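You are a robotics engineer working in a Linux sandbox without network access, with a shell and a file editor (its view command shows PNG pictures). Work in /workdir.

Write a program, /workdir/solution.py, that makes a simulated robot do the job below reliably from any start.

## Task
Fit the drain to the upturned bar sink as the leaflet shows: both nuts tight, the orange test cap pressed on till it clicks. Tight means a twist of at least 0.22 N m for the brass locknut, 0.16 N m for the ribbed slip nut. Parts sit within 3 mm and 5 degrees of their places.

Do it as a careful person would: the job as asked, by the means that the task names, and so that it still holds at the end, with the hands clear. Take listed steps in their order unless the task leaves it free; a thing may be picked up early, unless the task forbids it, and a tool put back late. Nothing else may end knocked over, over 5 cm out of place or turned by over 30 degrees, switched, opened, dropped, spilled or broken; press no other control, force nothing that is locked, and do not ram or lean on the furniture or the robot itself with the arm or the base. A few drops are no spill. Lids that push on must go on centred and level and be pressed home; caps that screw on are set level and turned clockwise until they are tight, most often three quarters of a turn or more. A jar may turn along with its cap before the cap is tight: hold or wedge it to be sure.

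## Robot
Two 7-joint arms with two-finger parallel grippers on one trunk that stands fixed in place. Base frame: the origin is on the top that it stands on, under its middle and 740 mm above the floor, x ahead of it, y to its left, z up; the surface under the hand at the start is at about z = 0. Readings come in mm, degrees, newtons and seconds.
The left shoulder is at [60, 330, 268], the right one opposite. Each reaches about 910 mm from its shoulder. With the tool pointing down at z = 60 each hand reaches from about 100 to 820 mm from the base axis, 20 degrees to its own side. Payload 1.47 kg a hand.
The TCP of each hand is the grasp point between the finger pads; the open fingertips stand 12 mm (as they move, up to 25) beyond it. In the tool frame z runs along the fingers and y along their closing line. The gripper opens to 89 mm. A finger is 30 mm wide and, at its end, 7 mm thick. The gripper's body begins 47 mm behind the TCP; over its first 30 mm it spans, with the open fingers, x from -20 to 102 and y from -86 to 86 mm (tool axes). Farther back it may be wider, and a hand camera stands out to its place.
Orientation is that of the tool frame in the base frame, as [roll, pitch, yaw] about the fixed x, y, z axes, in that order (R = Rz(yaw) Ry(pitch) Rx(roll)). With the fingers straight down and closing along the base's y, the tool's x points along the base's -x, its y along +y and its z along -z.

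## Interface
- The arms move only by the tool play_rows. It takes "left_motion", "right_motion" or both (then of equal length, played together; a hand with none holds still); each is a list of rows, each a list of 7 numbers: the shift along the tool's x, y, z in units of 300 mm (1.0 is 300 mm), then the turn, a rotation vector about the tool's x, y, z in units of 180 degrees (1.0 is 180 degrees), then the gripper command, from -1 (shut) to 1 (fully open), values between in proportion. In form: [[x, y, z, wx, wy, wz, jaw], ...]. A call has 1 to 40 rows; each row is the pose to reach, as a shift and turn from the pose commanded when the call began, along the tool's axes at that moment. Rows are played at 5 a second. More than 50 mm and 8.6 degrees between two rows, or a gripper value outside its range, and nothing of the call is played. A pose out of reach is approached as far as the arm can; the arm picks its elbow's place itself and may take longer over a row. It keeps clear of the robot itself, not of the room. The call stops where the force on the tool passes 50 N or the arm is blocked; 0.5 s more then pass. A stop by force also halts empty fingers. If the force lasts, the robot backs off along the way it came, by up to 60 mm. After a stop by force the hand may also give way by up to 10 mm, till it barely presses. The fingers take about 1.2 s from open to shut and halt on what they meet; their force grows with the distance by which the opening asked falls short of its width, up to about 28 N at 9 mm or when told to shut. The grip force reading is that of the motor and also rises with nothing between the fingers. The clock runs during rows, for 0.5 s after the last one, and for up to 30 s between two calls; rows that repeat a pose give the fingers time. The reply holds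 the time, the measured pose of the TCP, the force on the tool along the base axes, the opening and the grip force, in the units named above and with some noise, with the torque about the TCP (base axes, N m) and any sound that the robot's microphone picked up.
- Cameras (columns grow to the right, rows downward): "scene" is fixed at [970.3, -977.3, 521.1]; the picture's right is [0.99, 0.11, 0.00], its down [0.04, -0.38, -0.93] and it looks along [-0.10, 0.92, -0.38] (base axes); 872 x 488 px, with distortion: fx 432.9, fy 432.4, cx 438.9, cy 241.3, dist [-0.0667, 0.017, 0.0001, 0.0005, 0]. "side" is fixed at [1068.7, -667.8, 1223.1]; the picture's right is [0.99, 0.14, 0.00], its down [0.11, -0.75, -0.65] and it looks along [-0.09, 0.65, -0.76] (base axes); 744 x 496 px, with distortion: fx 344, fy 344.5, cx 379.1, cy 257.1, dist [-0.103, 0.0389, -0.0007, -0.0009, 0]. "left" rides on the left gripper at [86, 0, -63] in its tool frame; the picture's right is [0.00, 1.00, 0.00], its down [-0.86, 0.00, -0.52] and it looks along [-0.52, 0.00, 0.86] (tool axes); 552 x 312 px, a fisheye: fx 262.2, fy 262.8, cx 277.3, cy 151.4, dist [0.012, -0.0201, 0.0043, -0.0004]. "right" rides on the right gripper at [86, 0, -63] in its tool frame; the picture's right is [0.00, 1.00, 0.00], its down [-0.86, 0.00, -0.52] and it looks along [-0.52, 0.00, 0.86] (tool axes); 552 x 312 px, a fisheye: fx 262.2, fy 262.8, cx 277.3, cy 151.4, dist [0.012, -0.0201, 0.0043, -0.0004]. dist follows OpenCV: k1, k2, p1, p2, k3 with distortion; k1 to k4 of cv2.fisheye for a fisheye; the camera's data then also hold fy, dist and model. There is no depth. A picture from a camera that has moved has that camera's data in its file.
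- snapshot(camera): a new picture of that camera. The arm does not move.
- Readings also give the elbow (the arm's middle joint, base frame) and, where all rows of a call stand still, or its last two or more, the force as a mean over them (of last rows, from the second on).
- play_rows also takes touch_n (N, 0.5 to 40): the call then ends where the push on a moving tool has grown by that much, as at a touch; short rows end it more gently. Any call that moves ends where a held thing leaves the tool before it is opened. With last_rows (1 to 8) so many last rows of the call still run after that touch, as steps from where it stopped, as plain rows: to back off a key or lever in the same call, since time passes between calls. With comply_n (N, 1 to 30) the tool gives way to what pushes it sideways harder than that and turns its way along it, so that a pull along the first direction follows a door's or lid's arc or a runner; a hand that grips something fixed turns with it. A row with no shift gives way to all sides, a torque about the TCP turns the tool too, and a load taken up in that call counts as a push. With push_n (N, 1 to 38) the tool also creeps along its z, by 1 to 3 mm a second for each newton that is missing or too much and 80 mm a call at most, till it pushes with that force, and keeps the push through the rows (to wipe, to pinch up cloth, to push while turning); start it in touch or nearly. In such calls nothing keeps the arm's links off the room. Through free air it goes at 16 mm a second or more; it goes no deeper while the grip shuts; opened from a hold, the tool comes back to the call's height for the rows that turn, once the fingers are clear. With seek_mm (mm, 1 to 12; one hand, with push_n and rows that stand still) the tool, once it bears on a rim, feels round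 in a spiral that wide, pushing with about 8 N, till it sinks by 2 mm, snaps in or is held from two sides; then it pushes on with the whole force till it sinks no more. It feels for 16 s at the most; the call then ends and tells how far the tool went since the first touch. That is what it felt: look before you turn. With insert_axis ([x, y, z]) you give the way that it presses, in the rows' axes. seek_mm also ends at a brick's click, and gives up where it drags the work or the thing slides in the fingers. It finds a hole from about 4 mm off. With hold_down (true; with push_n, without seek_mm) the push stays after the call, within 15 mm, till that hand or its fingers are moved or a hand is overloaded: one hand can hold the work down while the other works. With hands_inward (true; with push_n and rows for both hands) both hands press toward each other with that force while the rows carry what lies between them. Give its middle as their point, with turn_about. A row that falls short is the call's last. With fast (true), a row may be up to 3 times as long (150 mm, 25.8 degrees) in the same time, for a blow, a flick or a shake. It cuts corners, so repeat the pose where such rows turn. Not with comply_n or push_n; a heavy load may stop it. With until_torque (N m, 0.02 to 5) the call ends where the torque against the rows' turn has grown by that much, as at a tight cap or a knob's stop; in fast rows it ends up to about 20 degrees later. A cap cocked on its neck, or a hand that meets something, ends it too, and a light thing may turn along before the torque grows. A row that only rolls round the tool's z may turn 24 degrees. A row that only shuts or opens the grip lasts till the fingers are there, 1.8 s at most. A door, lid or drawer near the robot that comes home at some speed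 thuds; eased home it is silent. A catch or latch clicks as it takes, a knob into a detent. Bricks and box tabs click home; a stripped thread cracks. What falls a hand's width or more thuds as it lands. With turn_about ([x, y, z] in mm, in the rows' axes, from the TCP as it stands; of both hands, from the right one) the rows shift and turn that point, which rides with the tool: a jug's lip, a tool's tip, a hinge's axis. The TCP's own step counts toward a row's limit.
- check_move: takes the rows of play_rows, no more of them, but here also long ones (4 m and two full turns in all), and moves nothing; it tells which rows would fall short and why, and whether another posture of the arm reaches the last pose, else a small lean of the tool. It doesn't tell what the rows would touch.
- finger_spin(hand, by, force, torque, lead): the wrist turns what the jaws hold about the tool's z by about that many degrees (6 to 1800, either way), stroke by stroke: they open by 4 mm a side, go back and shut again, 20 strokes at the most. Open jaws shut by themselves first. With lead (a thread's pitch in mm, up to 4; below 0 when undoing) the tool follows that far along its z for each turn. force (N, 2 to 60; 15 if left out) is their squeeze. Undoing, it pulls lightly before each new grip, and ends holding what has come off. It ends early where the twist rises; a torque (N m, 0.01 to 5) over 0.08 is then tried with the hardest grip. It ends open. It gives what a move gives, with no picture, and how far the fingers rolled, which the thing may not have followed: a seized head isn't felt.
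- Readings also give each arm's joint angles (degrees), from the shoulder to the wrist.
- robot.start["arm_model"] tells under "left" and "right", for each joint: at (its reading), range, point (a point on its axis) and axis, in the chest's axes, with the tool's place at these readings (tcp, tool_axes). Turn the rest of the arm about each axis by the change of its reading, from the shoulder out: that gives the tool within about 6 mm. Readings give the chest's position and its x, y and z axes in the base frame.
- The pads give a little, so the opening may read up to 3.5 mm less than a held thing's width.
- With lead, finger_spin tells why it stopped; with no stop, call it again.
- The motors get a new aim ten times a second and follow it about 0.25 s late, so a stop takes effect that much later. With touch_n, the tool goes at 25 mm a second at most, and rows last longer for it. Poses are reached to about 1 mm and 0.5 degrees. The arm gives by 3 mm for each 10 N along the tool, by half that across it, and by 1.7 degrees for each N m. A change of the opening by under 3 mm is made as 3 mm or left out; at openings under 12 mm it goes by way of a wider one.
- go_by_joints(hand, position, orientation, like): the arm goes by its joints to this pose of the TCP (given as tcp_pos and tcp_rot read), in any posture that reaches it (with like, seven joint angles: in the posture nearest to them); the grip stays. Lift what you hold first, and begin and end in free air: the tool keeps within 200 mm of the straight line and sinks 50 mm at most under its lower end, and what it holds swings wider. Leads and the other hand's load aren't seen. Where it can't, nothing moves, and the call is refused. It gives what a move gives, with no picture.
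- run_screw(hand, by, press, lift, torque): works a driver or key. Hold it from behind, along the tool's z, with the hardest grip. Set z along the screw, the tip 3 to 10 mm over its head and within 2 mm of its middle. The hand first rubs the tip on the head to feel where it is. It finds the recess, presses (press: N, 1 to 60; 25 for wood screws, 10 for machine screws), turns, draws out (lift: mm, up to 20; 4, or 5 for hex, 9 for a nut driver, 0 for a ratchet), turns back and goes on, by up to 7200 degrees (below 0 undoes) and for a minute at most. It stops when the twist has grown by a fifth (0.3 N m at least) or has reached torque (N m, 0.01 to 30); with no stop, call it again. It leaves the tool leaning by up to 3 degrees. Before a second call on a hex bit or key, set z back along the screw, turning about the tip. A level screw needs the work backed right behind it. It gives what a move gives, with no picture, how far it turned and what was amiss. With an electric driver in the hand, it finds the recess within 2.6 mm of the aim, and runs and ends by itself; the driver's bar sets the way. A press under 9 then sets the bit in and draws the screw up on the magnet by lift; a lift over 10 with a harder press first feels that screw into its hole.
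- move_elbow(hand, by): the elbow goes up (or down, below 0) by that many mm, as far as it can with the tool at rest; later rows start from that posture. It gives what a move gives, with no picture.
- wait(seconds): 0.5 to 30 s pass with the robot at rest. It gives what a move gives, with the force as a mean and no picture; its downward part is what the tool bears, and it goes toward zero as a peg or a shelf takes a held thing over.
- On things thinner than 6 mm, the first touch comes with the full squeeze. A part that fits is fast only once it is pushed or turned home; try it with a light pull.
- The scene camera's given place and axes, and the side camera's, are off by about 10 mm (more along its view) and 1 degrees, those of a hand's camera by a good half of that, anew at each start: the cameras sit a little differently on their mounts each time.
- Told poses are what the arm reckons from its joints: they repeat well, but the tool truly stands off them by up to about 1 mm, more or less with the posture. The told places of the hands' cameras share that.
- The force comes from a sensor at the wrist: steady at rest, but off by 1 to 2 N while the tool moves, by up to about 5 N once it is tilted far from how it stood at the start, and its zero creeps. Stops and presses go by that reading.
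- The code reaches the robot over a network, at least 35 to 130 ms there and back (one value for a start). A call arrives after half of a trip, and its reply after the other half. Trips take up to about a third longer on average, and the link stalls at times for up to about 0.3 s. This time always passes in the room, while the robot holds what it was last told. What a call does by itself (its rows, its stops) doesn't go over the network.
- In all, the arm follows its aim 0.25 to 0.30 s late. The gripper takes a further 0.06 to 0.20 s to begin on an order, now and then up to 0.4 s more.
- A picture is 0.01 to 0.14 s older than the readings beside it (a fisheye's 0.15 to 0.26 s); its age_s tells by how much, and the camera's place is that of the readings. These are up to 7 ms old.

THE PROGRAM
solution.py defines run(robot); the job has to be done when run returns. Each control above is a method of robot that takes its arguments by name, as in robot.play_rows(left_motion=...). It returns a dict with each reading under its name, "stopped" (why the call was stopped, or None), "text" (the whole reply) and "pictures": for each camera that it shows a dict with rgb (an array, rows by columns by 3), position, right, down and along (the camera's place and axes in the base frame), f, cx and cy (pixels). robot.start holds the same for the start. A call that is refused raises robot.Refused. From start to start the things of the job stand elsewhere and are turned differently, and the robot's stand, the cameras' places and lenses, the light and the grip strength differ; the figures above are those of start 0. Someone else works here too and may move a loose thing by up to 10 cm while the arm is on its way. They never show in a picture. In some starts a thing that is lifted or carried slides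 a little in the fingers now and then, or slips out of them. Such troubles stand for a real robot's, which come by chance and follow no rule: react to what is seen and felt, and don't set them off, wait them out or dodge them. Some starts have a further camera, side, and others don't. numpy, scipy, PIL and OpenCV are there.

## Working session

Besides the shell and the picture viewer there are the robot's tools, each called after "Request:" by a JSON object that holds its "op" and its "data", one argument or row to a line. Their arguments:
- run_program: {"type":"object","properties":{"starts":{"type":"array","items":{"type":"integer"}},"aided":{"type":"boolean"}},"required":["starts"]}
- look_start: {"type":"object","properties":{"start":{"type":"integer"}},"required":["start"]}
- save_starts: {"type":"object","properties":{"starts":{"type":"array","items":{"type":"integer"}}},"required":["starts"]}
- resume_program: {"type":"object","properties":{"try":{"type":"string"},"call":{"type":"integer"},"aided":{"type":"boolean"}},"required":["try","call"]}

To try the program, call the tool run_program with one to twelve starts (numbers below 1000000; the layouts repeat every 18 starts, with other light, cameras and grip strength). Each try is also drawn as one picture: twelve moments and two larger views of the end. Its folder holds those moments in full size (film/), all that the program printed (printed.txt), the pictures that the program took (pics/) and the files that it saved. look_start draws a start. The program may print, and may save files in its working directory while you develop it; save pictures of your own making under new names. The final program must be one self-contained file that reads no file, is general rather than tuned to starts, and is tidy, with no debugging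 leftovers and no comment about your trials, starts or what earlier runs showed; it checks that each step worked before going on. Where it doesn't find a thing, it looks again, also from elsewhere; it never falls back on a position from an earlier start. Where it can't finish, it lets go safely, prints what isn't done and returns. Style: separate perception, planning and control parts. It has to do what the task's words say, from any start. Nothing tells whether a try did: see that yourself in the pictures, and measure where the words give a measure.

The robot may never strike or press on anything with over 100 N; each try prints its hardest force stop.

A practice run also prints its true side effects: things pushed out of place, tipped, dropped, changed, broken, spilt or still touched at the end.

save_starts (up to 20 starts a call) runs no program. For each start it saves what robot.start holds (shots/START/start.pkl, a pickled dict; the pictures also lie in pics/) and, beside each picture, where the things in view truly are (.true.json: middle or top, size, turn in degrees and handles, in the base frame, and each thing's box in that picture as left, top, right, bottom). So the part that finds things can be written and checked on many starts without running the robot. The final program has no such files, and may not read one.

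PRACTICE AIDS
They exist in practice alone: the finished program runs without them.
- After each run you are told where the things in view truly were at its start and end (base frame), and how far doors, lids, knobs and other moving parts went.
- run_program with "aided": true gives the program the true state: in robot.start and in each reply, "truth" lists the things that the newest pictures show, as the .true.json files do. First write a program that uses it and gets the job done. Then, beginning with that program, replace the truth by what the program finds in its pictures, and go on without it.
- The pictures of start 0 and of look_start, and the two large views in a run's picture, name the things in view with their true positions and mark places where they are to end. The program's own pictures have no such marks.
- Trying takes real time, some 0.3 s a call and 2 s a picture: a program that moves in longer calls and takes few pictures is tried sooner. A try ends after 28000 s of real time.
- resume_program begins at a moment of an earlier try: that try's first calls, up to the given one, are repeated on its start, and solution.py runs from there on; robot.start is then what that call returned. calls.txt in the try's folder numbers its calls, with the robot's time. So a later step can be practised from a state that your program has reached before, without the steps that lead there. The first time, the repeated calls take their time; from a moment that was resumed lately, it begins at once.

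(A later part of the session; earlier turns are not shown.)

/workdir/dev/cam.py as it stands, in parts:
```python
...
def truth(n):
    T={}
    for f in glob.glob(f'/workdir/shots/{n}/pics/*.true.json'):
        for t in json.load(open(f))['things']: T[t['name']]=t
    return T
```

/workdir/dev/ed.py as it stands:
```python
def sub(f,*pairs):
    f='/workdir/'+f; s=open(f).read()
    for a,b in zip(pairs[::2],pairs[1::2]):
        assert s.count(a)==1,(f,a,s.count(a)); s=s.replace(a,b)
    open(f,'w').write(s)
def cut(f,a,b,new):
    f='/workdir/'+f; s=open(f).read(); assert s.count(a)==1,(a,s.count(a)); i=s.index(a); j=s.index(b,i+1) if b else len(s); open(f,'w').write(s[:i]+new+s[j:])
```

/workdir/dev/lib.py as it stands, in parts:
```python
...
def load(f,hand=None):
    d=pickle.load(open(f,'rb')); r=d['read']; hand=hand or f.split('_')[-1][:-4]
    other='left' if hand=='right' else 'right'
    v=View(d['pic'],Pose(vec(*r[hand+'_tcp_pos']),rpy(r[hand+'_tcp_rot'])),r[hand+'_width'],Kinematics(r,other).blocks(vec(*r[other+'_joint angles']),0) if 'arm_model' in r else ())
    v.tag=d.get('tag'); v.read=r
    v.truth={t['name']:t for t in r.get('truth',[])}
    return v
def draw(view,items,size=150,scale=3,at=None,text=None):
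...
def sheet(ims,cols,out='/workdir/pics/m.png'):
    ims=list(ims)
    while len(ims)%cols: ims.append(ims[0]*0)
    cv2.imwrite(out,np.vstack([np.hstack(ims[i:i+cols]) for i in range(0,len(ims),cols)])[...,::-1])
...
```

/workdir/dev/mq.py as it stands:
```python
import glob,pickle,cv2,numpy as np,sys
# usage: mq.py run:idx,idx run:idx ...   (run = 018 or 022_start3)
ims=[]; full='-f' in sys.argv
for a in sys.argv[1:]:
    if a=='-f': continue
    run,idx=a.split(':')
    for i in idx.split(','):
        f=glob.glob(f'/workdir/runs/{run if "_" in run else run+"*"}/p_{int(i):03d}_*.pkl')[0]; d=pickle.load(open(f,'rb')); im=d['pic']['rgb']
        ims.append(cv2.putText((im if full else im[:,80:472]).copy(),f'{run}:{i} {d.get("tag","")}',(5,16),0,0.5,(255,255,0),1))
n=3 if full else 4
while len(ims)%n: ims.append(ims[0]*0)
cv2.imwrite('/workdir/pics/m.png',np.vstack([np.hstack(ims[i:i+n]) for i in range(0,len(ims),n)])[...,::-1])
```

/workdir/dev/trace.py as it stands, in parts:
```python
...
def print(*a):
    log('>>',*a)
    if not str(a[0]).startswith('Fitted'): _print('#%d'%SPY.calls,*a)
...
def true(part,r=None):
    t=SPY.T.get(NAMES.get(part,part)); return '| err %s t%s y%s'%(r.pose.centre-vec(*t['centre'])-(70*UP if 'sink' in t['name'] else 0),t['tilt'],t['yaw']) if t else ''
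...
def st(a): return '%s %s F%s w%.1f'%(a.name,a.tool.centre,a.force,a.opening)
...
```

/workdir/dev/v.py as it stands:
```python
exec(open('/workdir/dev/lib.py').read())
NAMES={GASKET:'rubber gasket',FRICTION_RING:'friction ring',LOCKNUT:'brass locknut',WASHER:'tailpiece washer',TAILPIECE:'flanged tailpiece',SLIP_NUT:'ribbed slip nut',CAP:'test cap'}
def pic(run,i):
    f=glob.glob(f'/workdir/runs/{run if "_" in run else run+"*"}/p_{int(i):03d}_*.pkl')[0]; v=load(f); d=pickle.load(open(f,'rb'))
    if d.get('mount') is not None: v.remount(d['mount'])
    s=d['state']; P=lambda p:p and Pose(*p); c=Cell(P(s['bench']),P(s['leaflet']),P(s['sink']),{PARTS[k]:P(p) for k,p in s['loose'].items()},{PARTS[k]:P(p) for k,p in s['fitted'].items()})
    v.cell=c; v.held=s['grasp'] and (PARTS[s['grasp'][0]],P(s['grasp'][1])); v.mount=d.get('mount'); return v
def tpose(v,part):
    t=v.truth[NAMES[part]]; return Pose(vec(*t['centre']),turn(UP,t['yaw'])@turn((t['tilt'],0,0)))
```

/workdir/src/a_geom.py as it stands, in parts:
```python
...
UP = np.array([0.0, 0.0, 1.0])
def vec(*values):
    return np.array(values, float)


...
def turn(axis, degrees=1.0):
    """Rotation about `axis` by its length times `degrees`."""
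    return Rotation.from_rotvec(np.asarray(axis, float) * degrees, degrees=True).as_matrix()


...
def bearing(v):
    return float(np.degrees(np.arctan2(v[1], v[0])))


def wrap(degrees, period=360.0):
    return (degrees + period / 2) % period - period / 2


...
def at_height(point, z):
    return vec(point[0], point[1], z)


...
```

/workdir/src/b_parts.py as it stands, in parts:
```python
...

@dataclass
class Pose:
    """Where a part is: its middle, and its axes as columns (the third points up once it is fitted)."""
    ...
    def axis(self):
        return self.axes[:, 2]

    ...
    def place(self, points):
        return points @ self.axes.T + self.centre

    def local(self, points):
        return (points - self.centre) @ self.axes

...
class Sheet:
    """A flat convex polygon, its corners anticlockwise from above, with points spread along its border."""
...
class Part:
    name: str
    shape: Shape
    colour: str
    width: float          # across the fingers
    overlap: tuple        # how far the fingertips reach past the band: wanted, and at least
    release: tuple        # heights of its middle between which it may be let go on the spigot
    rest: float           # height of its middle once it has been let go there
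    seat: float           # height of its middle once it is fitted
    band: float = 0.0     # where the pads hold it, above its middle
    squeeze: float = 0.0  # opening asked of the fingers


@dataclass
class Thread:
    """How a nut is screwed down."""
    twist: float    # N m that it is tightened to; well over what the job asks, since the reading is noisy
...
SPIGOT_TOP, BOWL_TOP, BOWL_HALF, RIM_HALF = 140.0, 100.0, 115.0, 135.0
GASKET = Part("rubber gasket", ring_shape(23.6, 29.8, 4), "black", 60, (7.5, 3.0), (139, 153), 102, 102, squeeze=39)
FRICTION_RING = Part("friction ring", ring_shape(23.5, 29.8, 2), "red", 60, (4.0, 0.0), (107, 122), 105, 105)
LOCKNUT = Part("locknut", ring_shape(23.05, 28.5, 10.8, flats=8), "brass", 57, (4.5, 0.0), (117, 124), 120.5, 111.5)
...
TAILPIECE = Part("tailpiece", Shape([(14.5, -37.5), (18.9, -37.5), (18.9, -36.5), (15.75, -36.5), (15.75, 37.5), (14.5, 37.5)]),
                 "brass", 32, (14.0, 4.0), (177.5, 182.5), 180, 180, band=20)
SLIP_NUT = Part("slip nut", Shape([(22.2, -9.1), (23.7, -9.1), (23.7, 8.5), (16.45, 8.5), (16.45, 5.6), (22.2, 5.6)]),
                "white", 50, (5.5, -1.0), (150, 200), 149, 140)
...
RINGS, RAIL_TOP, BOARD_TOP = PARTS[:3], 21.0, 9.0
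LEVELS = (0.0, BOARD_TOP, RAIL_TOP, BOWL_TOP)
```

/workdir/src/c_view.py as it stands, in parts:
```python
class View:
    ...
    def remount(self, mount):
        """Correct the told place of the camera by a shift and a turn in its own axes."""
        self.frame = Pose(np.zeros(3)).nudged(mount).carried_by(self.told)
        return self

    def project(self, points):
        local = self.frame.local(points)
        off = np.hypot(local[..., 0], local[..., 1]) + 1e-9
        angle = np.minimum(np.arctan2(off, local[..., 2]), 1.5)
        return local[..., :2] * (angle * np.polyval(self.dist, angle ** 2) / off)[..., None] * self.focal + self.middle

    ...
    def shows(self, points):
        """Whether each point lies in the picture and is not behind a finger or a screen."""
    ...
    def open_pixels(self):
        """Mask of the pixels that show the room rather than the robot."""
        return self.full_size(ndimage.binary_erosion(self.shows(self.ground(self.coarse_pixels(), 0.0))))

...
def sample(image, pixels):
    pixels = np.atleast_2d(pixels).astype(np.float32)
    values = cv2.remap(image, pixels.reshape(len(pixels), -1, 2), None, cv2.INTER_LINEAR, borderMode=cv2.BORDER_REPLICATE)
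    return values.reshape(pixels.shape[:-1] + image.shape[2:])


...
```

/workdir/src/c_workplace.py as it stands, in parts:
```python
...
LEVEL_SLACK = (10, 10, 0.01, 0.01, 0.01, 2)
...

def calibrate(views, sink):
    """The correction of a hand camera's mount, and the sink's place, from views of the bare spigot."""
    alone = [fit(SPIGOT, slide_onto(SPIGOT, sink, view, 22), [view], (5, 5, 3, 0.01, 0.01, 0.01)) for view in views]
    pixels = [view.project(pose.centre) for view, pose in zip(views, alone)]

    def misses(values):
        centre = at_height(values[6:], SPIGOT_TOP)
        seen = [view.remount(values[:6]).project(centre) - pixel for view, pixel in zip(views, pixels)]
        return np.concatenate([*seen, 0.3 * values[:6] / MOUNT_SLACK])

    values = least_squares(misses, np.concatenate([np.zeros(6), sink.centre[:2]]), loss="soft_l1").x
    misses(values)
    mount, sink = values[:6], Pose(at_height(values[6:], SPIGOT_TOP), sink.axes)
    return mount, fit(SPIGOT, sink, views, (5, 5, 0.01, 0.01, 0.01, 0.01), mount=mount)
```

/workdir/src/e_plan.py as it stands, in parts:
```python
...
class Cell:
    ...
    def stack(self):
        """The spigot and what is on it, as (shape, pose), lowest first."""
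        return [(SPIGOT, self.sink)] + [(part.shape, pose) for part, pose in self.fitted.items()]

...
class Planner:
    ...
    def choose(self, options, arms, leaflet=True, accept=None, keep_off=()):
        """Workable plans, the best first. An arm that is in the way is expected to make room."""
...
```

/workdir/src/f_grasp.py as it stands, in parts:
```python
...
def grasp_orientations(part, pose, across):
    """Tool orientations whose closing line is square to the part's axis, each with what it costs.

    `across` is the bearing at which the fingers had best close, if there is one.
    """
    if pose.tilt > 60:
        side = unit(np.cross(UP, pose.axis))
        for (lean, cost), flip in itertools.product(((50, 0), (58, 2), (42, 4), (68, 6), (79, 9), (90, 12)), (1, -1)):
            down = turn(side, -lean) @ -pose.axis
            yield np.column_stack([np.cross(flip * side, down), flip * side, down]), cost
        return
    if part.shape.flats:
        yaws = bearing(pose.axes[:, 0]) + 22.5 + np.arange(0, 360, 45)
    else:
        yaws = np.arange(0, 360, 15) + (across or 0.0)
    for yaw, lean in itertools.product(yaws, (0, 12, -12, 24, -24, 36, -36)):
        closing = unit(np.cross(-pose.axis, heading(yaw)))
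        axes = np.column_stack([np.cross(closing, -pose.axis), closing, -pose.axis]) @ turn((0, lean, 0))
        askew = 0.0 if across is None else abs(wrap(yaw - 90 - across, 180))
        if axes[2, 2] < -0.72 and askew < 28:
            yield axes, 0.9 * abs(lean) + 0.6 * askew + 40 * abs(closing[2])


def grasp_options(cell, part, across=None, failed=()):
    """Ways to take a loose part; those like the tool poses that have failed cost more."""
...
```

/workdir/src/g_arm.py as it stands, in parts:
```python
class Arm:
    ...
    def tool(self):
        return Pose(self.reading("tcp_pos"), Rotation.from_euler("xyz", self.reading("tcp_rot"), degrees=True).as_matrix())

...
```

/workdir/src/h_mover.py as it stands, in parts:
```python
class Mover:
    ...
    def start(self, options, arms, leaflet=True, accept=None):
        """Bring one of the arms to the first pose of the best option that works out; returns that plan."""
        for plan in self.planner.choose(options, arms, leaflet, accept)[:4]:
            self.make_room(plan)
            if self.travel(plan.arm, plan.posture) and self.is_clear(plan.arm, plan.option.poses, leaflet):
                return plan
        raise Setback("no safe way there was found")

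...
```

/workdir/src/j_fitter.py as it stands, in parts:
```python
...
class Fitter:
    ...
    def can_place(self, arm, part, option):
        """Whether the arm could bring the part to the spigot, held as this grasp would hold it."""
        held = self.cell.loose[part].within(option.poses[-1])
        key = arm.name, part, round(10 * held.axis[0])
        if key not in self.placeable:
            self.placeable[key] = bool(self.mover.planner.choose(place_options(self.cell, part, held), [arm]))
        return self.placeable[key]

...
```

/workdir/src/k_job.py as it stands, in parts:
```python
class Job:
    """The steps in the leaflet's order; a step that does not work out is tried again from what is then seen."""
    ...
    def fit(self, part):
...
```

```bash
cd /workdir; python dev/mq.py 026_start25:12,13,14,15 026_start20:28,29,44 026_start28:30,36,46 026_start25:43 026_start19:32; grep -E " p(12|13|14|15) " runs/026_start25/log.txt | cut -c1-150; grep -E " p32 " runs/026_start19/log.txt | cut -c1-150 | head -8; python - <<'E'
import json,glob
for s in (0,1):
    f=glob.glob(f'/workdir/shots/{s}/pics/*side*.true.json')[0]; print([t for t in json.load(open(f)) if 'board' in t['name']] if isinstance(json.load(open(f)),list) else json.load(open(f)))
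E
```

```text
#63 p12 81s sight_again rubber gasket [ 568.5 -234.5   23. ] t0.0 y0 s=1.61| err [-0.5  0.5 -0. ] t0 y101.0 
#63 p12 81s look_closer [ 568.5 -234.5   23. ] t0.0 y0 
#63 p12 81s rail_bearing 101 
#63 p12 81s nearby_grasp opt c0 [ 568.5 -234.5   39.5] t180.0 y-79 
#68 p12 88s feel False right [ 568.7 -235.2   39.2] F[0.3 0.2 0.1] w74.8 short 0.8 
#73 p13 94s shows_gasket True 
#74 p13 97s park True left 
#77 p13 102s start right c1/0 q[ 45  20 -10  94   3  67  35] [516.8   8.  155.2] t179.4 y0 
#79 p14 103s shows_gasket True 
#79 p14 103s sight_stack [515.5  10.2 140. ] t0.0 y2 s=0.61| err [-0.5  1.2 -0. ] t0 y91.0 
#86 p14 110s feel True right [516.9   9.9 163.2] F[-0.3 -0.6  0. ] w38.8 short 8.2 
#86 p14 110s lower True 
#90 p15 114s sight_on_stack rubber gasket [514.6   9.7 107.5] t12.8 y78 s=0.75| err [-54.4 244.7  84.5] t0 y101.0 
#90 p15 114s >> Setback: the rubber gasket is not seen on the spigot.
#92 p15 117s start right c2/0 q[ 47   3  -5 107 -20  53  52] [512.4  10.2 304.3] t156.0 y0 
#273 p32 409s sight_on_stack tailpiece washer [478.7   5.  140.8] t0.4 y-30 s=1.49| err [-0.3 -0.  -0.2] t0 y-62.0 
#273 p32 409s >> Fitted: tailpiece washer.
#273 p32 409s >> Setback: no safe way there was found.
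#274 p32 411s >> Setback: no safe way there was found.
#274 p32 411s >> Setback: no safe way there was found.
#274 p32 411s >> Setback: no safe way there was found.
#274 p32 411s >> Setback: no safe way there was found.
#274 p32 411s >> Setback: no safe way there was found.
{'time_s': 0.0, 'things': [{'name': 'upturned bar sink', 'centre': [492.0, 37.0, 70.0], 'size': [270.0, 270.0, 140.0], 'yaw': -74.0, 'tilt': 0, 'foot_top_z': [0.0, 140.0], 'box': [235, 272, 303, 341]}, {'name': 'rubber gasket', 'centre': [609.0, -223.0, 23.0], 'size': [60.0, 60.0, 4.0], 'yaw': 101.0, 'tilt': 0, 'foot_top_z': [21.0, 25.0], 'box': [267, 360, 284, 376]}, {'name': 'friction ring', 'centre': [544.0, -308.0, 22.0], 'size': [60.0, 60.0, 2.0], 'yaw': 101.0, 'tilt': 0, 'foot_top_z': [21.0, 23.0], 'box': [242, 379, 259, 396]}, {'name': 'tailpiece washer', 'centre': [474.0, 485.0, 6.0], 'size': [38.0, 38.0, 12.0], 'yaw': 35.0, 'tilt': 0, 'foot_top_z': [0.0, 13.0], 'box': [293, 228, 301, 234]}, {'name': 'flanged tailpiece', 'centre': [472.0, 310.0, 47.0], 'size': [38.0, 38.0, 75.0], 'yaw': 163.0, 'tilt': 0, 'foot_top_z': [9.0, 84.0], 'box': [278, 243, 289, 260]}, {'name': 'brass locknut', 'centre': [452.0, -255.0, 27.0], 'size': [62.0, 62.0, 11.0], 'yaw': 101.0, 'tilt': 0, 'foot_top_z': [21.0, 32.0], 'box': [223, 361, 241, 378]}, {'name': 'ribbed slip nut', 'centre': [633.0, 443.0, 9.0], 'size': [51.0, 51.0, 17.0], 'yaw': -54.0, 'tilt': 0, 'foot_top_z': [0.0, 17.0], 'box': [320, 235, 330, 244]}, {'name': 'test cap', 'centre': [346.0, 393.0, 10.0], 'size': [40.0, 40.0, 20.0], 'yaw': -162.0, 'tilt': 0, 'foot_top_z': [0.0, 20.0], 'box': [262, 237, 271, 246]}, {'name': 'leaflet', 'centre': [199.0, -36.0, 133.0], 'size': [420.0, 193.0, 265.0], 'yaw': 90.0, 'tilt': 0, 'foot_top_z': [0.0, 265.0], 'box':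 [123, 244, 241, 364]}, {'name': 'pipe board', 'centre': [490.0, 360.0, 15.0], 'size': [170.0, 190.0, 29.0], 'yaw': 90.0, 'tilt': 0, 'foot_top_z': [0.0, 29.0], 'box': [268, 235, 316, 266]}, {'name': 'ring board', 'centre': [537.0, -273.0, 11.0], 'size': [170.0, 250.0, 21.0], 'yaw': 101.0, 'tilt': 0, 'foot_top_z': [0.0, 21.0], 'box': [214, 354, 291, 407]}]}
{'time_s': 0.0, 'things': [{'name': 'upturned bar sink', 'centre': [479.0, 4.0, 70.0], 'size': [270.0, 270.0, 140.0], 'yaw': -168.0, 'tilt': 0, 'foot_top_z': [0.0, 140.0], 'box': [205, 262, 290, 332]}, {'name': 'rubber gasket', 'centre': [583.0, -278.0, 23.0], 'size': [60.0, 60.0, 4.0], 'yaw': 88.0, 'tilt': 0, 'foot_top_z': [21.0, 25.0], 'box': [211, 353, 229, 368]}, {'name': 'friction ring', 'centre': [500.0, -344.0, 22.0], 'size': [60.0, 60.0, 2.0], 'yaw': 88.0, 'tilt': 0, 'foot_top_z': [21.0, 23.0], 'box': [181, 358, 199, 374]}, {'name': 'tailpiece washer', 'centre': [584.0, 227.0, 8.0], 'size': [38.0, 38.0, 12.0], 'yaw': -32.0, 'tilt': 8, 'foot_top_z': [-1.0, 17.0], 'box': [296, 267, 305, 275]}, {'name': 'flanged tailpiece', 'centre': [318.0, 363.0, 17.0], 'size': [38.0, 38.0, 75.0], 'yaw': 88.0, 'tilt': 92, 'foot_top_z': [-11.0, 45.0], 'box': [262, 227, 279, 239]}, {'name': 'brass locknut', 'centre': [423.0, -271.0, 27.0], 'size': [62.0, 62.0, 11.0], 'yaw': 88.0, 'tilt': 0, 'foot_top_z': [21.0, 32.0], 'box': [180, 334, 197, 349]}, {'name': 'ribbed slip nut', 'centre': [610.0, 446.0, 9.0], 'size': [51.0, 51.0, 17.0], 'yaw': 179.0, 'tilt': 0, 'foot_top_z': [0.0, 17.0], 'box': [326, 237, 337, 246]}, {'name': 'test cap', 'centre': [543.0, 315.0, 19.0], 'size': [40.0, 40.0, 20.0], 'yaw': 102.0, 'tilt': 0, 'foot_top_z': [9.0, 29.0], 'box': [299, 249, 308, 258]}, {'name': 'leaflet', 'centre': [190.0, 51.0, 133.0], 'size':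 [420.0, 193.0, 265.0], 'yaw': 88.0, 'tilt': 0, 'foot_top_z': [0.0, 265.0], 'box': [133, 191, 252, 312]}, {'name': 'pipe board', 'centre': [467.0, 308.0, 15.0], 'size': [170.0, 190.0, 29.0], 'yaw': 96.0, 'tilt': 0, 'foot_top_z': [0.0, 29.0], 'box': [261, 234, 316, 270]}]}
```

View /workdir/pics/m.png

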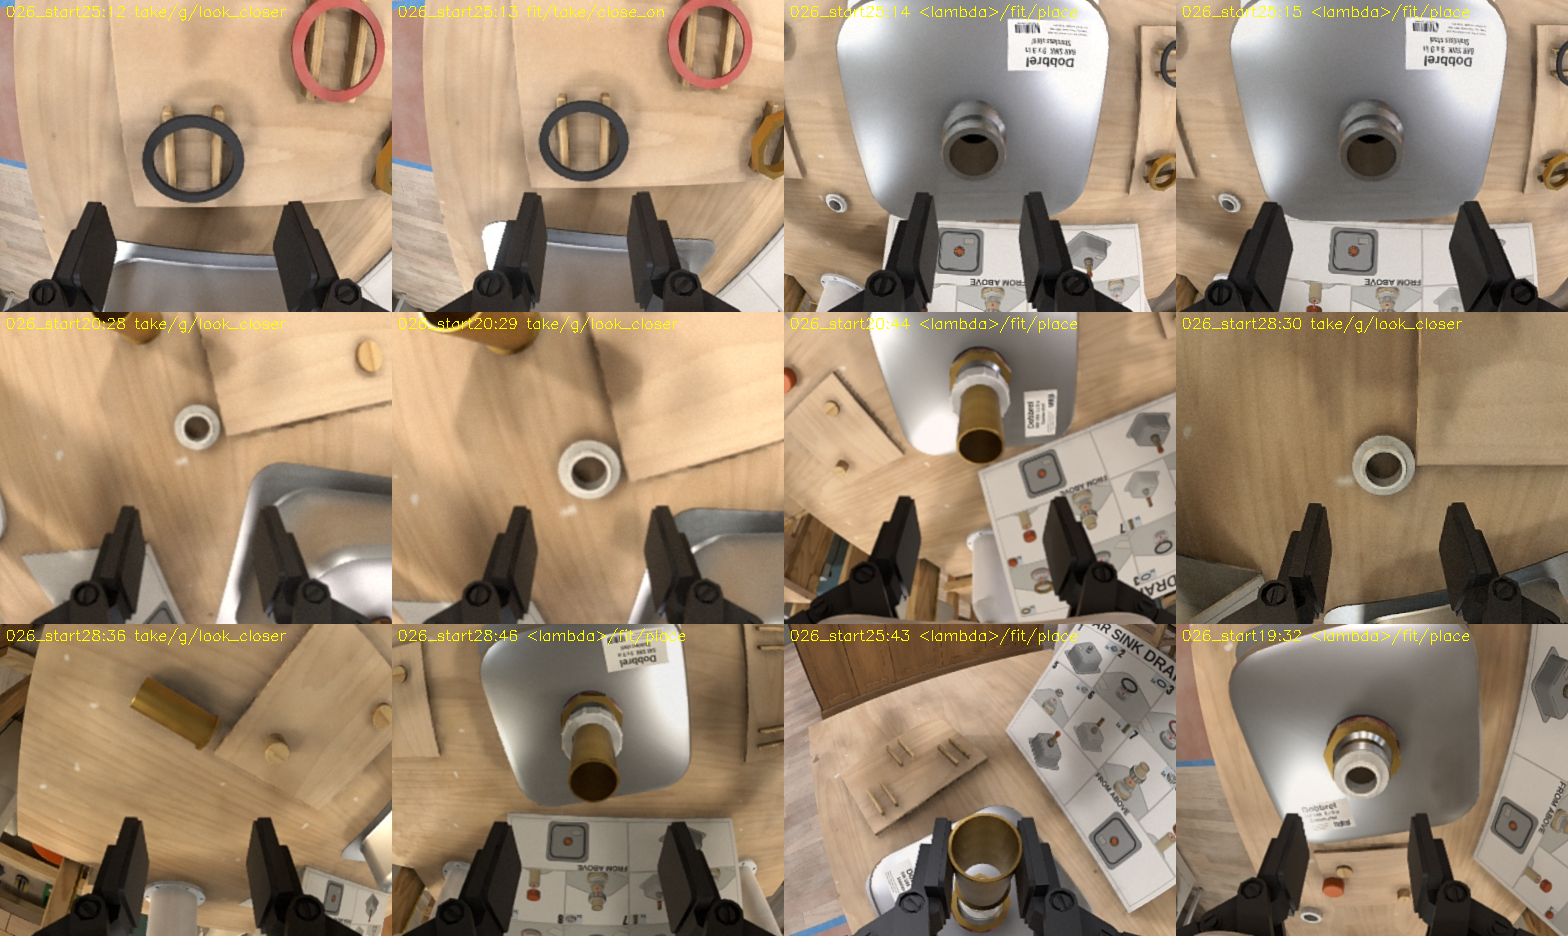

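```bash
cd /workdir; cat > dev/g4.py <<'E'
exec(open('/workdir/dev/v.py').read())
ims=[]
for run in ('025_start0','026_start19','026_start20','026_start25','026_start28'):
    for i in range(11,22):
        v=pic(run,i)
        if v.held and v.held[0] is GASKET:
            h='right'; print(run,i,v.opening,v.read['right_finger_force'],v.read['right_ft_force'],v.held[1].centre,v.tool.local(tpose(v,GASKET).centre),v.truth['rubber gasket']['size'])
            ims.append(cv2.resize(draw(v,[],size=200,at=v.tool.place(vec(10,0,17)),scale=2),(260,260)))
for run,i in (('026_start20',44),('026_start28',46),('026_start25',49)):
    v=pic(run,i); p=Pose(at_height(v.cell.sink.centre,149)); st=[(SLIP_NUT.shape,p)]+[s for s in v.cell.stack() if s[0] is not SLIP_NUT.shape]
    ims.append(cv2.resize(draw(v,[],size=100,at=p.centre,scale=4),(260,260))); ims.append(cv2.resize(draw(v,st,size=100,scale=4),(260,260)))
sheet(ims,6)
E
python dev/g4.py; grep -E " p(1[5-9]) " runs/026_start25/log.txt | cut -c1-130 | tail -12
```

```text
025_start0 13 39.5 1.6 [-0.1, -0.2, 0.1] [ 0.33 -0.   16.42] [ 0.62 -0.01 17.3 ] [60.0, 60.0, 4.0]
025_start0 14 39.5 1.8 [0.3, -0.1, 0.2] [ 0.33 -0.   16.42] [ 0.16  0.35 17.5 ] [60.0, 60.0, 4.0]
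026_start19 13 39.6 1.4 [0.0, 0.0, 0.1] [-0.21  0.   16.83] [-0.36 -0.08 16.9 ] [60.0, 60.0, 4.0]
026_start19 14 39.6 1.3 [0.0, 0.0, 0.0] [-0.21  0.   16.83] [-0.59 -0.09 17.7 ] [60.0, 60.0, 4.0]
026_start20 13 40.0 2.0 [0.2, -0.3, 0.4] [ 0.38 -0.   16.89] [ 1.33 -1.39 17.6 ] [60.0, 60.0, 4.0]
026_start20 14 40.0 2.3 [-0.2, -0.6, 0.0] [ 0.38 -0.   16.89] [ 1.15 -1.32 17.2 ] [60.0, 60.0, 4.0]
026_start25 13 38.8 0.0 [0.4, 0.0, -0.4] [-0.83 -0.   16.23] [-0.45 -1.62 91.09] [60.0, 60.0, 4.0]
026_start25 14 38.8 0.1 [0.1, 0.2, -0.3] [-0.83 -0.   16.23] [ 51.14 239.95 196.83] [60.0, 60.0, 4.0]
026_start25 19 39.6 1.6 [0.5, 0.0, -0.4] [-0.63  0.   16.94] [ 0.16 -0.01 17.4 ] [60.0, 60.0, 4.0]
026_start25 20 39.6 2.0 [0.0, 0.1, -0.2] [-0.63  0.   16.94] [-0.07  0.44 18.1 ] [60.0, 60.0, 4.0]
026_start28 13 39.6 2.1 [-0.2, -0.1, 0.2] [-0.26 -0.   15.72] [ 0.12  0.55 17.3 ] [60.0, 60.0, 4.0]
026_start28 14 39.6 1.5 [-0.2, -0.5, -0.1] [-0.26 -0.   15.72] [ 0.04 -0.39 17.9 ] [60.0, 60.0, 4.0]
#96 p16 122s start right c2/0 q[ 35  15 -26 112   8  54  95] [ 569.6 -233.1   38.9] t179.7 y-90 
#99 p17 126s sight_again rubber gasket [ 568.8 -234.1   23. ] t0.0 y0 s=1.59| err [-0.2  0.9 -0. ] t0 y101.0 
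#99 p17 126s look_closer [ 568.8 -234.1   23. ] t0.0 y0 
#99 p17 126s rail_bearing 101 
#99 p17 126s nearby_grasp opt c0 [ 568.8 -234.1   39.5] t180.0 y-79 
#102 p18 128s sight_again rubber gasket [ 568.5 -234.2   23. ] t0.0 y0 s=1.61| err [-0.5  0.8 -0. ] t0 y101.0 
#102 p18 128s look_closer [ 568.6 -234.2   23. ] t0.0 y0 
#102 p18 128s rail_bearing 101 
#102 p18 128s nearby_grasp opt c0 [ 568.6 -234.2   39.5] t180.0 y-79 
#107 p18 136s feel False right [ 569.1 -234.8   39.9] F[ 0.3  0.1 -0.1] w74.8 short 0.3 
#112 p19 141s shows_gasket True 
#115 p19 145s start right c1/0 q[ 45  20 -10  93   4  68  34] [516.2  10.2 155.9] t179.7 y-0 
```

View /workdir/pics/m.png

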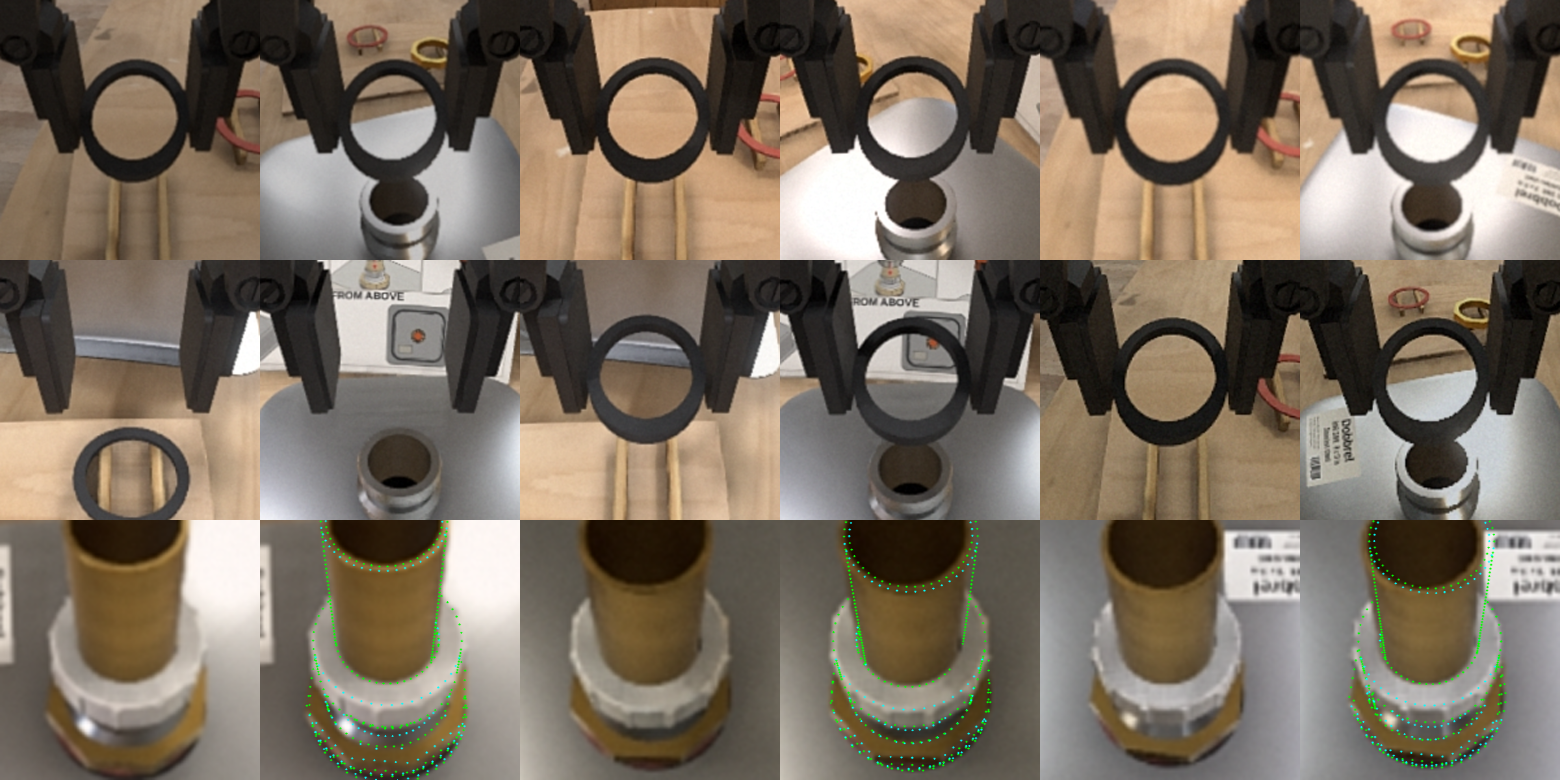

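```bash
cd /workdir; cat > dev/g5.py <<'E'
exec(open('/workdir/dev/v.py').read())
for s in range(18):
    T=truth(s); print(s,[(T[n]['centre'][:2],T[n]['yaw']) for n in('pipe board','ring board') if n in T],'tube',*[(T[n]['centre'],T[n]['yaw'],T[n]['tilt']) for n in('flanged tailpiece',) if n in T])
v=pic('026_start19',32); p=v.cell.loose[TAILPIECE]; print(p.centre,p.axis,v.read['left_joint angles'])
def ortho(v,c,z,half=170,cell=1.):
    g=np.arange(-half,half,cell); P=np.stack(np.meshgrid(g,g),-1); P=c.place(np.dstack([P,np.full(P.shape[:2],z)]))
    return (sample(v.image,v.project(P))*v.shows(P)[...,None]).astype(np.uint8)
ims=[]
for run,idx in (('026_start19',(2,7,8,28,29)),('026_start28',(2,7,8,29,36)),('025_start0',(2,7,28,33,47))):
    for i in idx:
        v=pic(run,i); m=pic(run,12 if i<7 else 29).mount; v.remount(m); t=v.truth.get('pipe board') or pic(run,29).truth['pipe board']
        ims.append(ortho(v,Pose(at_height(t['centre'],0),turn(UP,t['yaw'])),9,150))
sheet(ims,5)
E
python dev/g5.py
```

```text
0 [([490.0, 360.0], 90.0), ([537.0, -273.0], 101.0)] tube ([472.0, 310.0, 47.0], 163.0, 0)
1 [([467.0, 308.0], 96.0)] tube ([318.0, 363.0, 17.0], 88.0, 92)
2 [([528.0, -216.0], 96.0)] tube ([350.0, 439.0, 38.0], -62.0, 0)
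3 [([517.0, 399.0], 80.0), ([477.0, -302.0], 107.0)] tube ([510.0, 258.0, 17.0], 162.0, 92)
4 [([199.0, -196.0], 45.0)] tube ([476.0, 290.0, 17.0], -126.0, 92)
5 [([490.0, 360.0], 90.0), ([475.0, -282.0], 82.0)] tube ([549.0, 218.0, 17.0], -5.0, 92)
6 [([490.0, 360.0], 90.0), ([515.0, -251.0], 98.0)] tube ([557.0, 467.0, 38.0], 13.0, 0)
7 [([490.0, 360.0], 90.0), ([497.0, -285.0], 101.0)] tube ([426.0, 484.0, 17.0], 168.0, 92)
8 [([488.0, -205.0], 87.0)] tube ([350.0, 403.0, 17.0], 85.0, 92)
9 [([514.0, -303.0], 108.0)] tube ([393.0, 527.0, 17.0], 24.0, 92)
10 [([520.0, -285.0], 103.0)] tube ([419.0, 507.0, 18.0], 3.0, 92)
11 [([486.0, 320.0], 68.0), ([549.0, -290.0], 90.0)] tube ([440.0, 341.0, 47.0], 84.0, 0)
12 [([541.0, -205.0], 87.0)] tube ([627.0, 347.0, 38.0], -101.0, 0)
13 [([532.0, -282.0], 77.0)] tube ([370.0, 237.0, 38.0], -126.0, 0)
14 [([488.0, 403.0], 89.0), ([521.0, -254.0], 86.0)] tube ([439.0, 374.0, 47.0], 6.0, 0)
15 [([462.0, 332.0], 93.0), ([524.0, -275.0], 95.0)] tube ([627.0, 492.0, 38.0], 129.0, 0)
16 [([490.0, 410.0], 90.0)] tube ([531.0, 281.0, 38.0], -12.0, 0)
17 [] tube ([702.0, 100.0, 38.0], 13.0, 0)
[320.18 360.71  21.68] [-1.    0.07 -0.05] [-100.5, -16.7, 133.2, 102.7, 13.2, 66.4, -61.4]
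```

View /workdir/pics/m.png

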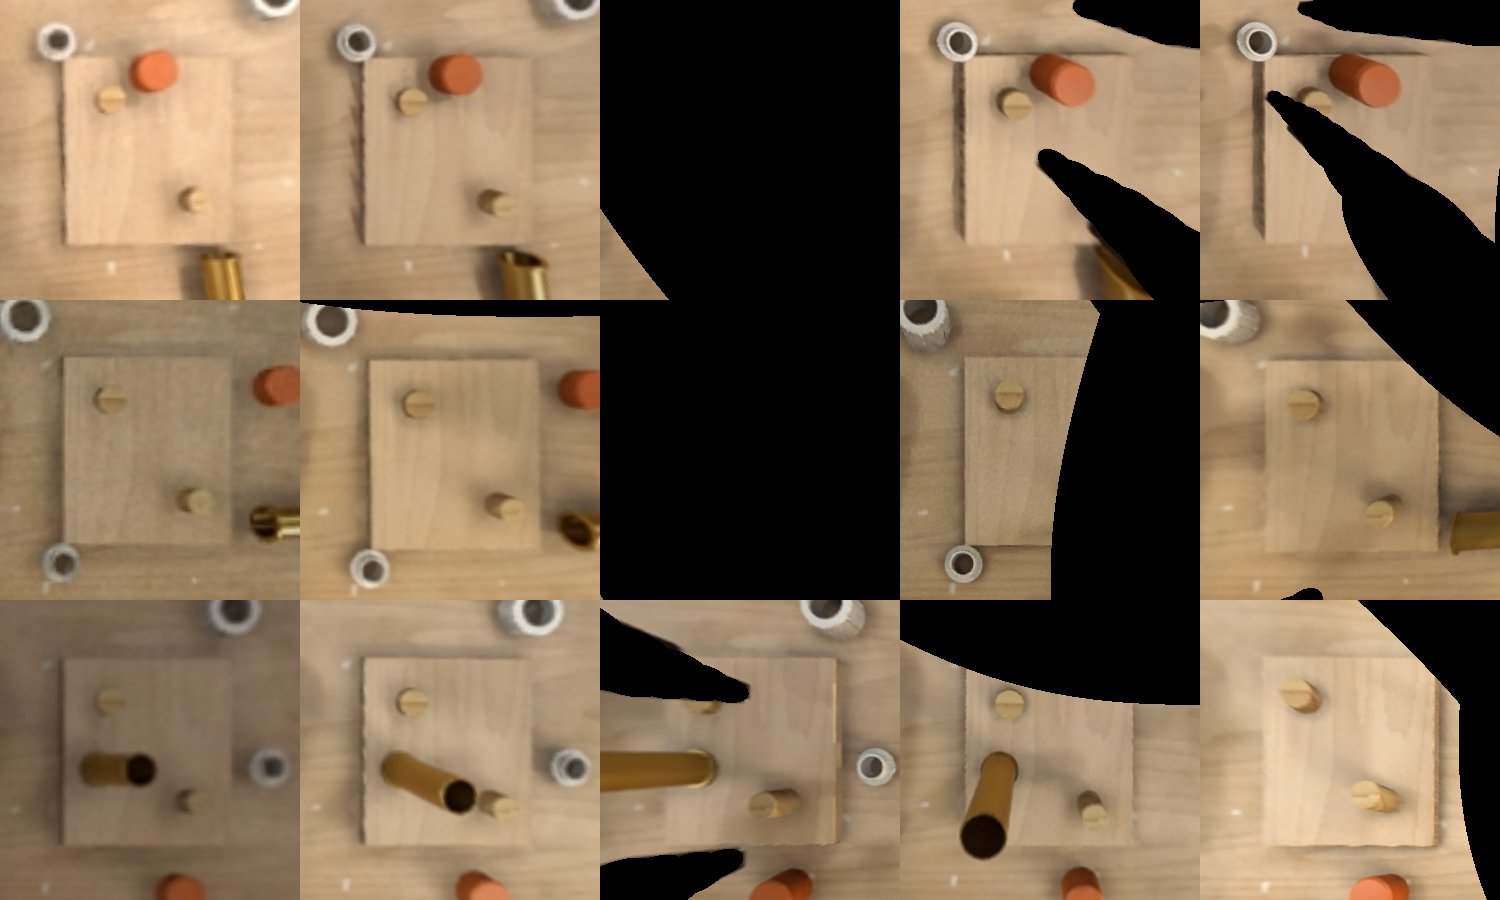

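```bash
cd /workdir; cat > dev/g6.py <<'E'
exec(open('/workdir/dev/v.py').read())
for run,i in (('026_start25',41),('026_start28',39)):
    p=pic(run,i).cell.loose[TAILPIECE]; print(run,p.centre,bearing(p.axis))
v=pic('026_start19',32); st=dict(start(1)); st.update({k:x for k,x in v.read.items() if k!='arm_model'})
class R: start=st
job=Job(R); c=job.cell; c.__dict__.update(v.cell.__dict__); c.unhooked=c.rail_passed=True; c.loose={}; f=job.fitter; L=job.mover.left
for xy in ((320,360),(400,480),(470,250),(550,220),(600,480),(620,330)):
    row=[]
    for d in range(0,360,30):
        c.loose[TAILPIECE]=Pose(vec(*xy,17.3),turn(UP,d)@turn((0,92,0))); t=time.time()
        pl=job.mover.planner.choose(grasp_options(c,TAILPIECE),job.mover.arms,accept=lambda a,o:f.can_place(a,TAILPIECE,o))
        row.append('%d:%s'%(d,'%s%.0f/%.0f'%(pl[0].arm.name[0],pl[0].cost,pl[0].option.cost) if pl else '-'))
    print(xy,' '.join(row))
print({(k[0],k[2]):x for k,x in f.placeable.items()})
E
time python dev/g6.py
```

```text
026_start25 [427.2  484.22  17.62] 85.5931301355299Traceback (most recent call last):
  File "/workdir/dev/g6.py", line 3, in <module>
    p=pic(run,i).cell.loose[TAILPIECE]; print(run,p.centre,bearing(p.axis))
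      ~~~~~~~~~~~~~~~~~~~~~^^^^^^^^^^^
KeyError: Part(name='tailpiece', shape=<__main__.Shape object at 0x7f7dac9d67b0>, colour='brass', width=32, overlap=(14.0, 4.0), release=(177.5, 182.5), rest=180, seat=180, band=20, squeeze=0.0)

real	0m0.714s
user	0m0.739s
sys	0m0.084s
```

```bash
cd /workdir; sed -i "s/('026_start28',39)/('026_start28',38)/" dev/g6.py; time python dev/g6.py
```

```text
026_start25 [427.2  484.22  17.62] 85.5931301355299
026_start28 [419.81 506.7   17.51] 86.25201054075954
(320, 360) 0:l4/0 30:l13/2 60:l13/2 90:l16/2 120:- 150:- 180:- 210:r18/9 240:r25/9 270:r13/9 300:l15/0 330:l4/0
(400, 480) 0:l7/2 30:l9/6 60:l10/6 90:l10/6 120:l8/2 150:- 180:- 210:- 240:- 270:r25/4 300:l4/0 330:l6/0
(470, 250) 0:l9/6 30:l7/2 60:l6/0 90:l5/0 120:- 150:r23/9 180:r9/2 210:r12/2 240:r14/9 270:r16/12 300:r17/12 330:l12/9
(550, 220) 0:l21/6 30:l13/9 60:l11/6 90:l6/0 120:l19/4 150:l23/12 180:r23/4 210:- 240:l22/12 270:l41/23 300:l21/12 330:-
(600, 480) 0:l21/12 30:l20/12 60:l19/12 90:l18/12 120:l13/9 150:l6/0 180:l12/9 210:l12/9 240:l11/6 270:l7/0 300:l12/9 330:l19/12
(620, 330) 0:l16/12 30:l16/12 60:l16/12 90:l13/9 120:l6/0 150:l12/9 180:l15/12 210:l15/12 240:l6/0 270:l12/9 300:l15/12 330:l15/12
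{('left', -8): True, ('left', 8): True, ('left', -7): True, ('left', 9): True, ('right', -10): True, ('right', -9): True, ('right', 9): True, ('right', 10): True, ('right', -8): True, ('right', 8): True, ('right', -7): True, ('left', -9): True, ('left', -10): True, ('left', 10): True}
real	0m32.478s
user	0m32.205s
sys	0m0.175s
```

```bash
cd /workdir; python - <<'E'
exec(open('dev/ed.py').read())
sub('src/f_grasp.py',"((50, 0), (58, 2), (42, 4), (68, 6), (79, 9), (90, 12))","((50, 0), (58, 2), (42, 4), (68, 8), (79, 12), (90, 16), (100, 22), (110, 28))")
sub('src/j_fitter.py',"key = arm.name, part, round(10 * held.axis[0])","key = arm.name, part, round(bearing(held.axis[[0, 2]]) / 6)")
E
time python dev/g6.py
```

```text
026_start25 [427.2  484.22  17.62] 85.5931301355299
026_start28 [419.81 506.7   17.51] 86.25201054075954
(320, 360) 0:l4/0 30:l13/2 60:l13/2 90:l16/2 120:- 150:- 180:- 210:r21/12 240:r28/12 270:r16/12 300:l15/0 330:l4/0
(400, 480) 0:l7/2 30:l11/8 60:l12/8 90:l12/8 120:l8/2 150:- 180:- 210:l41/22 240:- 270:r25/4 300:l4/0 330:l6/0
(470, 250) 0:l11/8 30:l7/2 60:l6/0 90:l5/0 120:r27/22 150:r26/12 180:r9/2 210:r12/2 240:r17/12 270:r24/12 300:r21/12 330:l15/8
(550, 220) 0:l23/8 30:l16/12 60:l13/8 90:l6/0 120:l19/4 150:l29/16 180:r23/4 210:l46/30 240:- 270:- 300:l38/20 330:l47/31
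(600, 480) 0:l25/16 30:l24/16 60:l23/16 90:l22/16 120:l16/12 150:l6/0 180:l15/12 210:l15/12 240:l12/0 270:l7/0 300:l15/8 330:l23/16
(620, 330) 0:l20/16 30:l20/16 60:l20/16 90:l16/12 120:l6/0 150:l15/12 180:l16/4 210:r17/0 240:l6/0 270:l14/2 300:l19/16 330:l19/16
{('left', -23): True, ('left', -25): True, ('left', -5): True, ('left', -22): True, ('left', -4): True, ('right', 27): False, ('right', 3): False, ('right', -28): True, ('right', 30): False, ('right', -26): True, ('right', -4): True, ('right', -2): True, ('right', -23): True, ('right', -25): True, ('right', -5): True, ('right', -22): True, ('left', -26): True, ('left', -28): True, ('left', -2): True, ('left', 0): True, ('left', 27): False, ('left', 3): False, ('left', 28): False, ('left', 2): True, ('right', 28): False, ('right', 2): True, ('right', -30): False, ('right', 0): True, ('left', -30): False, ('left', 30): False}
real	0m36.840s
user	0m36.519s
sys	0m0.204s
```

```bash
cd /workdir; python - <<'E'
exec(open('dev/ed.py').read())
sub('src/b_parts.py',
'''@dataclass
class Block:''','''class Squashed:
    """A shape pressed into an oval: stretched by the given factors along its own axes."""

    def __init__(self, shape, factors):
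        self.shape, self.factors = shape, factors

    def hides(self, points, eye):
        return self.shape.hides(points / self.factors, eye / self.factors)

    def edges(self, eye):
        return tuple(column * self.factors for column in self.shape.edges(eye / self.factors))

    def surface(self, eye):
        return self.shape.surface(eye / self.factors) * self.factors


@dataclass
class Block:''',
'''    squeeze: float = 0.0  # opening asked of the fingers
''','''    squeeze: float = 0.0  # opening asked of the fingers

    @property
    def held_shape(self):
        return Squashed(self.shape, vec(1.28, self.squeeze / self.width, 1)) if self.squeeze else self.shape
''',
"60, (7.5, 3.0)","60, (7.5, 1.5)","60, (4.0, 0.0)","60, (4.0, 0.5)","32, (14.0, 4.0)","32, (14.0, -2.0)",
"LEVELS = (0.0, BOARD_TOP, RAIL_TOP, BOWL_TOP)","""LEVELS = (0.0, BOARD_TOP, RAIL_TOP, BOWL_TOP)
BOARD_HALF, PEGS, PEG_HALF = vec(85, 95, BOARD_TOP), (vec(-40, -48, 0), vec(40, 48, 0)), vec(15, 15, 29)
BOARD = Sheet([BOARD_HALF * (x, y, 1) for x, y in ((1, -1), (1, 1), (-1, 1), (-1, -1))], 10)""")
sub('src/c_workplace.py','''def calibrate(views, sink):''','''def find_board(views, middle, cell_size=2.5, reach=330):
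    """The board with the two pegs, by the faint lines that its four sides draw on the wood; None if it is not seen."""
    steps = np.arange(-reach, reach, cell_size)
    grid = np.dstack([*np.meshgrid(middle[0] + steps, middle[1] + steps), np.full((len(steps),) * 2, BOARD_TOP)])
    slopes, seen = [], []
    for view in views:
        light = cv2.GaussianBlur(sample(view.tones, view.project(grid))[..., 2], (0, 0), 0.8)
        slopes.append(np.dstack(np.gradient(light)[::-1]))
        seen.append(sample(view.open_pixels.astype(np.float32), view.project(grid)) > 0.5)
    best = (0.0, None)
    for yaw in range(0, 180, 3):
        axes, score = turn(UP, yaw), 1.0
        for across in (0, 1):
            contrast = np.square(np.array(slopes) @ axes[:2, across])
            lines = np.sum(seen * contrast / (contrast + 0.02 ** 2), axis=0) / np.maximum(np.sum(seen, axis=0), 1)
            for side in (-1, 1):
                kernel = np.zeros((111, 111), np.float32)
                points = BOARD.points[BOARD.outward[:, across] * side > 0.5] @ axes.T / cell_size + 55.5
                kernel[points[:, 1].astype(int), points[:, 0].astype(int)] = 1 / len(points)
                score = score * np.maximum(cv2.filter2D(lines, -1, kernel, borderType=cv2.BORDER_CONSTANT), 0.0) ** 0.25
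        where = np.unravel_index(np.argmax(score), score.shape)
        best = max(best, (score[where], Pose(at_height(grid[where], 0), axes)), key=lambda found: found[0])
    return (fit(BOARD, best[1], views, LEVEL_SLACK, reaches=(2, 1.5)) if best[0] > 0.25 else None), best[0]


def calibrate(views, sink):''')
E
cat > dev/g7.py <<'E'
exec(open('/workdir/dev/v.py').read())
for d in sorted(glob.glob('/workdir/runs/02[156]*')):
    run=d.split('/')[-1]; fs=sorted(glob.glob(d+'/p_*.pkl')); T={}
    V=[load(f) for f in fs[:12]]
    for v in V: T.update(v.truth)
    if 'pipe board' not in T: print(run,'no truth'); continue
    s=int(run.split('start')[1])%18; S=truth(s)['upturned bar sink']; sink=Pose(at_height(S['centre'],140)); ax=turn(UP,-45 if s in(4,17) else 0)
    if run<'025':
        m,_=calibrate([v for v,f in zip(V,fs) if 'right' in f],sink); vs=[V[1]]; vs=[v for v in V[:3] if v.frame.centre[2]>400]
    else: vs=[V[0].remount(pic(run,12).mount),V[1].remount(pic(run,12).mount),V[2].remount(pic(run,12).mount)]
    t=time.time(); p,sc=find_board(vs,sink.centre+ax@vec(0,330,0)); t=time.time()-t; b=T['pipe board']
    print(run,len(vs),'%.2f'%sc,p and (p.centre[:2]-b['centre'][:2],round(wrap(bearing(p.axes[:,0])-b['yaw'],180),1)),b['centre'],b['yaw'],'%.1fs'%t)
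E
python dev/g7.py
```

```text
021_start1 3 0.64 (array([ 0.88, -1.69]), -0.4) [467.0, 308.0, 15.0] 96.0 1.1s
021_start10 3 0.80 (array([0.53, 0.82]), -0.1) [490.0, 360.0, 15.0] 90.0 1.2s
021_start11 3 0.63 (array([0.64, 1.61]), 0.5) [486.0, 320.0, 15.0] 68.0 1.2s
021_start12 3 0.64 (array([-0.35, -0.26]), -0.2) [467.0, 443.0, 15.0] 105.0 1.2s
021_start13 3 0.66 (array([ 1.28, -2.31]), -0.7) [548.0, 358.0, 15.0] 99.0 1.2s
021_start15 3 0.65 (array([-0.35, -1.05]), -0.9) [462.0, 332.0, 15.0] 93.0 1.2s
021_start16 3 0.66 (array([ 1.38, -1.6 ]), -0.2) [490.0, 410.0, 15.0] 90.0 1.2s
021_start17 3 0.69 (array([2.46, 0.01]), -0.1) [690.0, 288.0, 15.0] 46.0 1.2s
021_start2 3 0.69 (array([1.45, 0.8 ]), 0.1) [490.0, 410.0, 15.0] 90.0 1.2s
021_start4 3 0.68 (array([ 1.54, -0.66]), -0.5) [618.0, 230.0, 15.0] 47.0 1.2s
021_start5 3 0.65 (array([-2.03,  1.36]), 0.2) [490.0, 360.0, 15.0] 90.0 1.3s
021_start7 3 0.75 (array([1.83, 0.18]), -0.3) [490.0, 360.0, 15.0] 90.0 1.2s
025_start0 3 0.73 (array([-2.89, -1.4 ]), 0.2) [490.0, 360.0, 15.0] 90.0 1.2s
026_start19 3 0.66 (array([ 1.43, -0.17]), -0.7) [466.0, 308.0, 15.0] 96.0 1.2s
026_start20 3 0.67 (array([ 0.49, -1.38]), -0.1) [490.0, 410.0, 15.0] 90.0 1.1s
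026_start25 3 0.75 (array([0.88, 0.04]), 0.0) [490.0, 360.0, 15.0] 90.0 1.1s
026_start28 3 0.84 (array([-1.72, -2.29]), 0.1) [490.0, 360.0, 15.0] 90.0 1.1s
```

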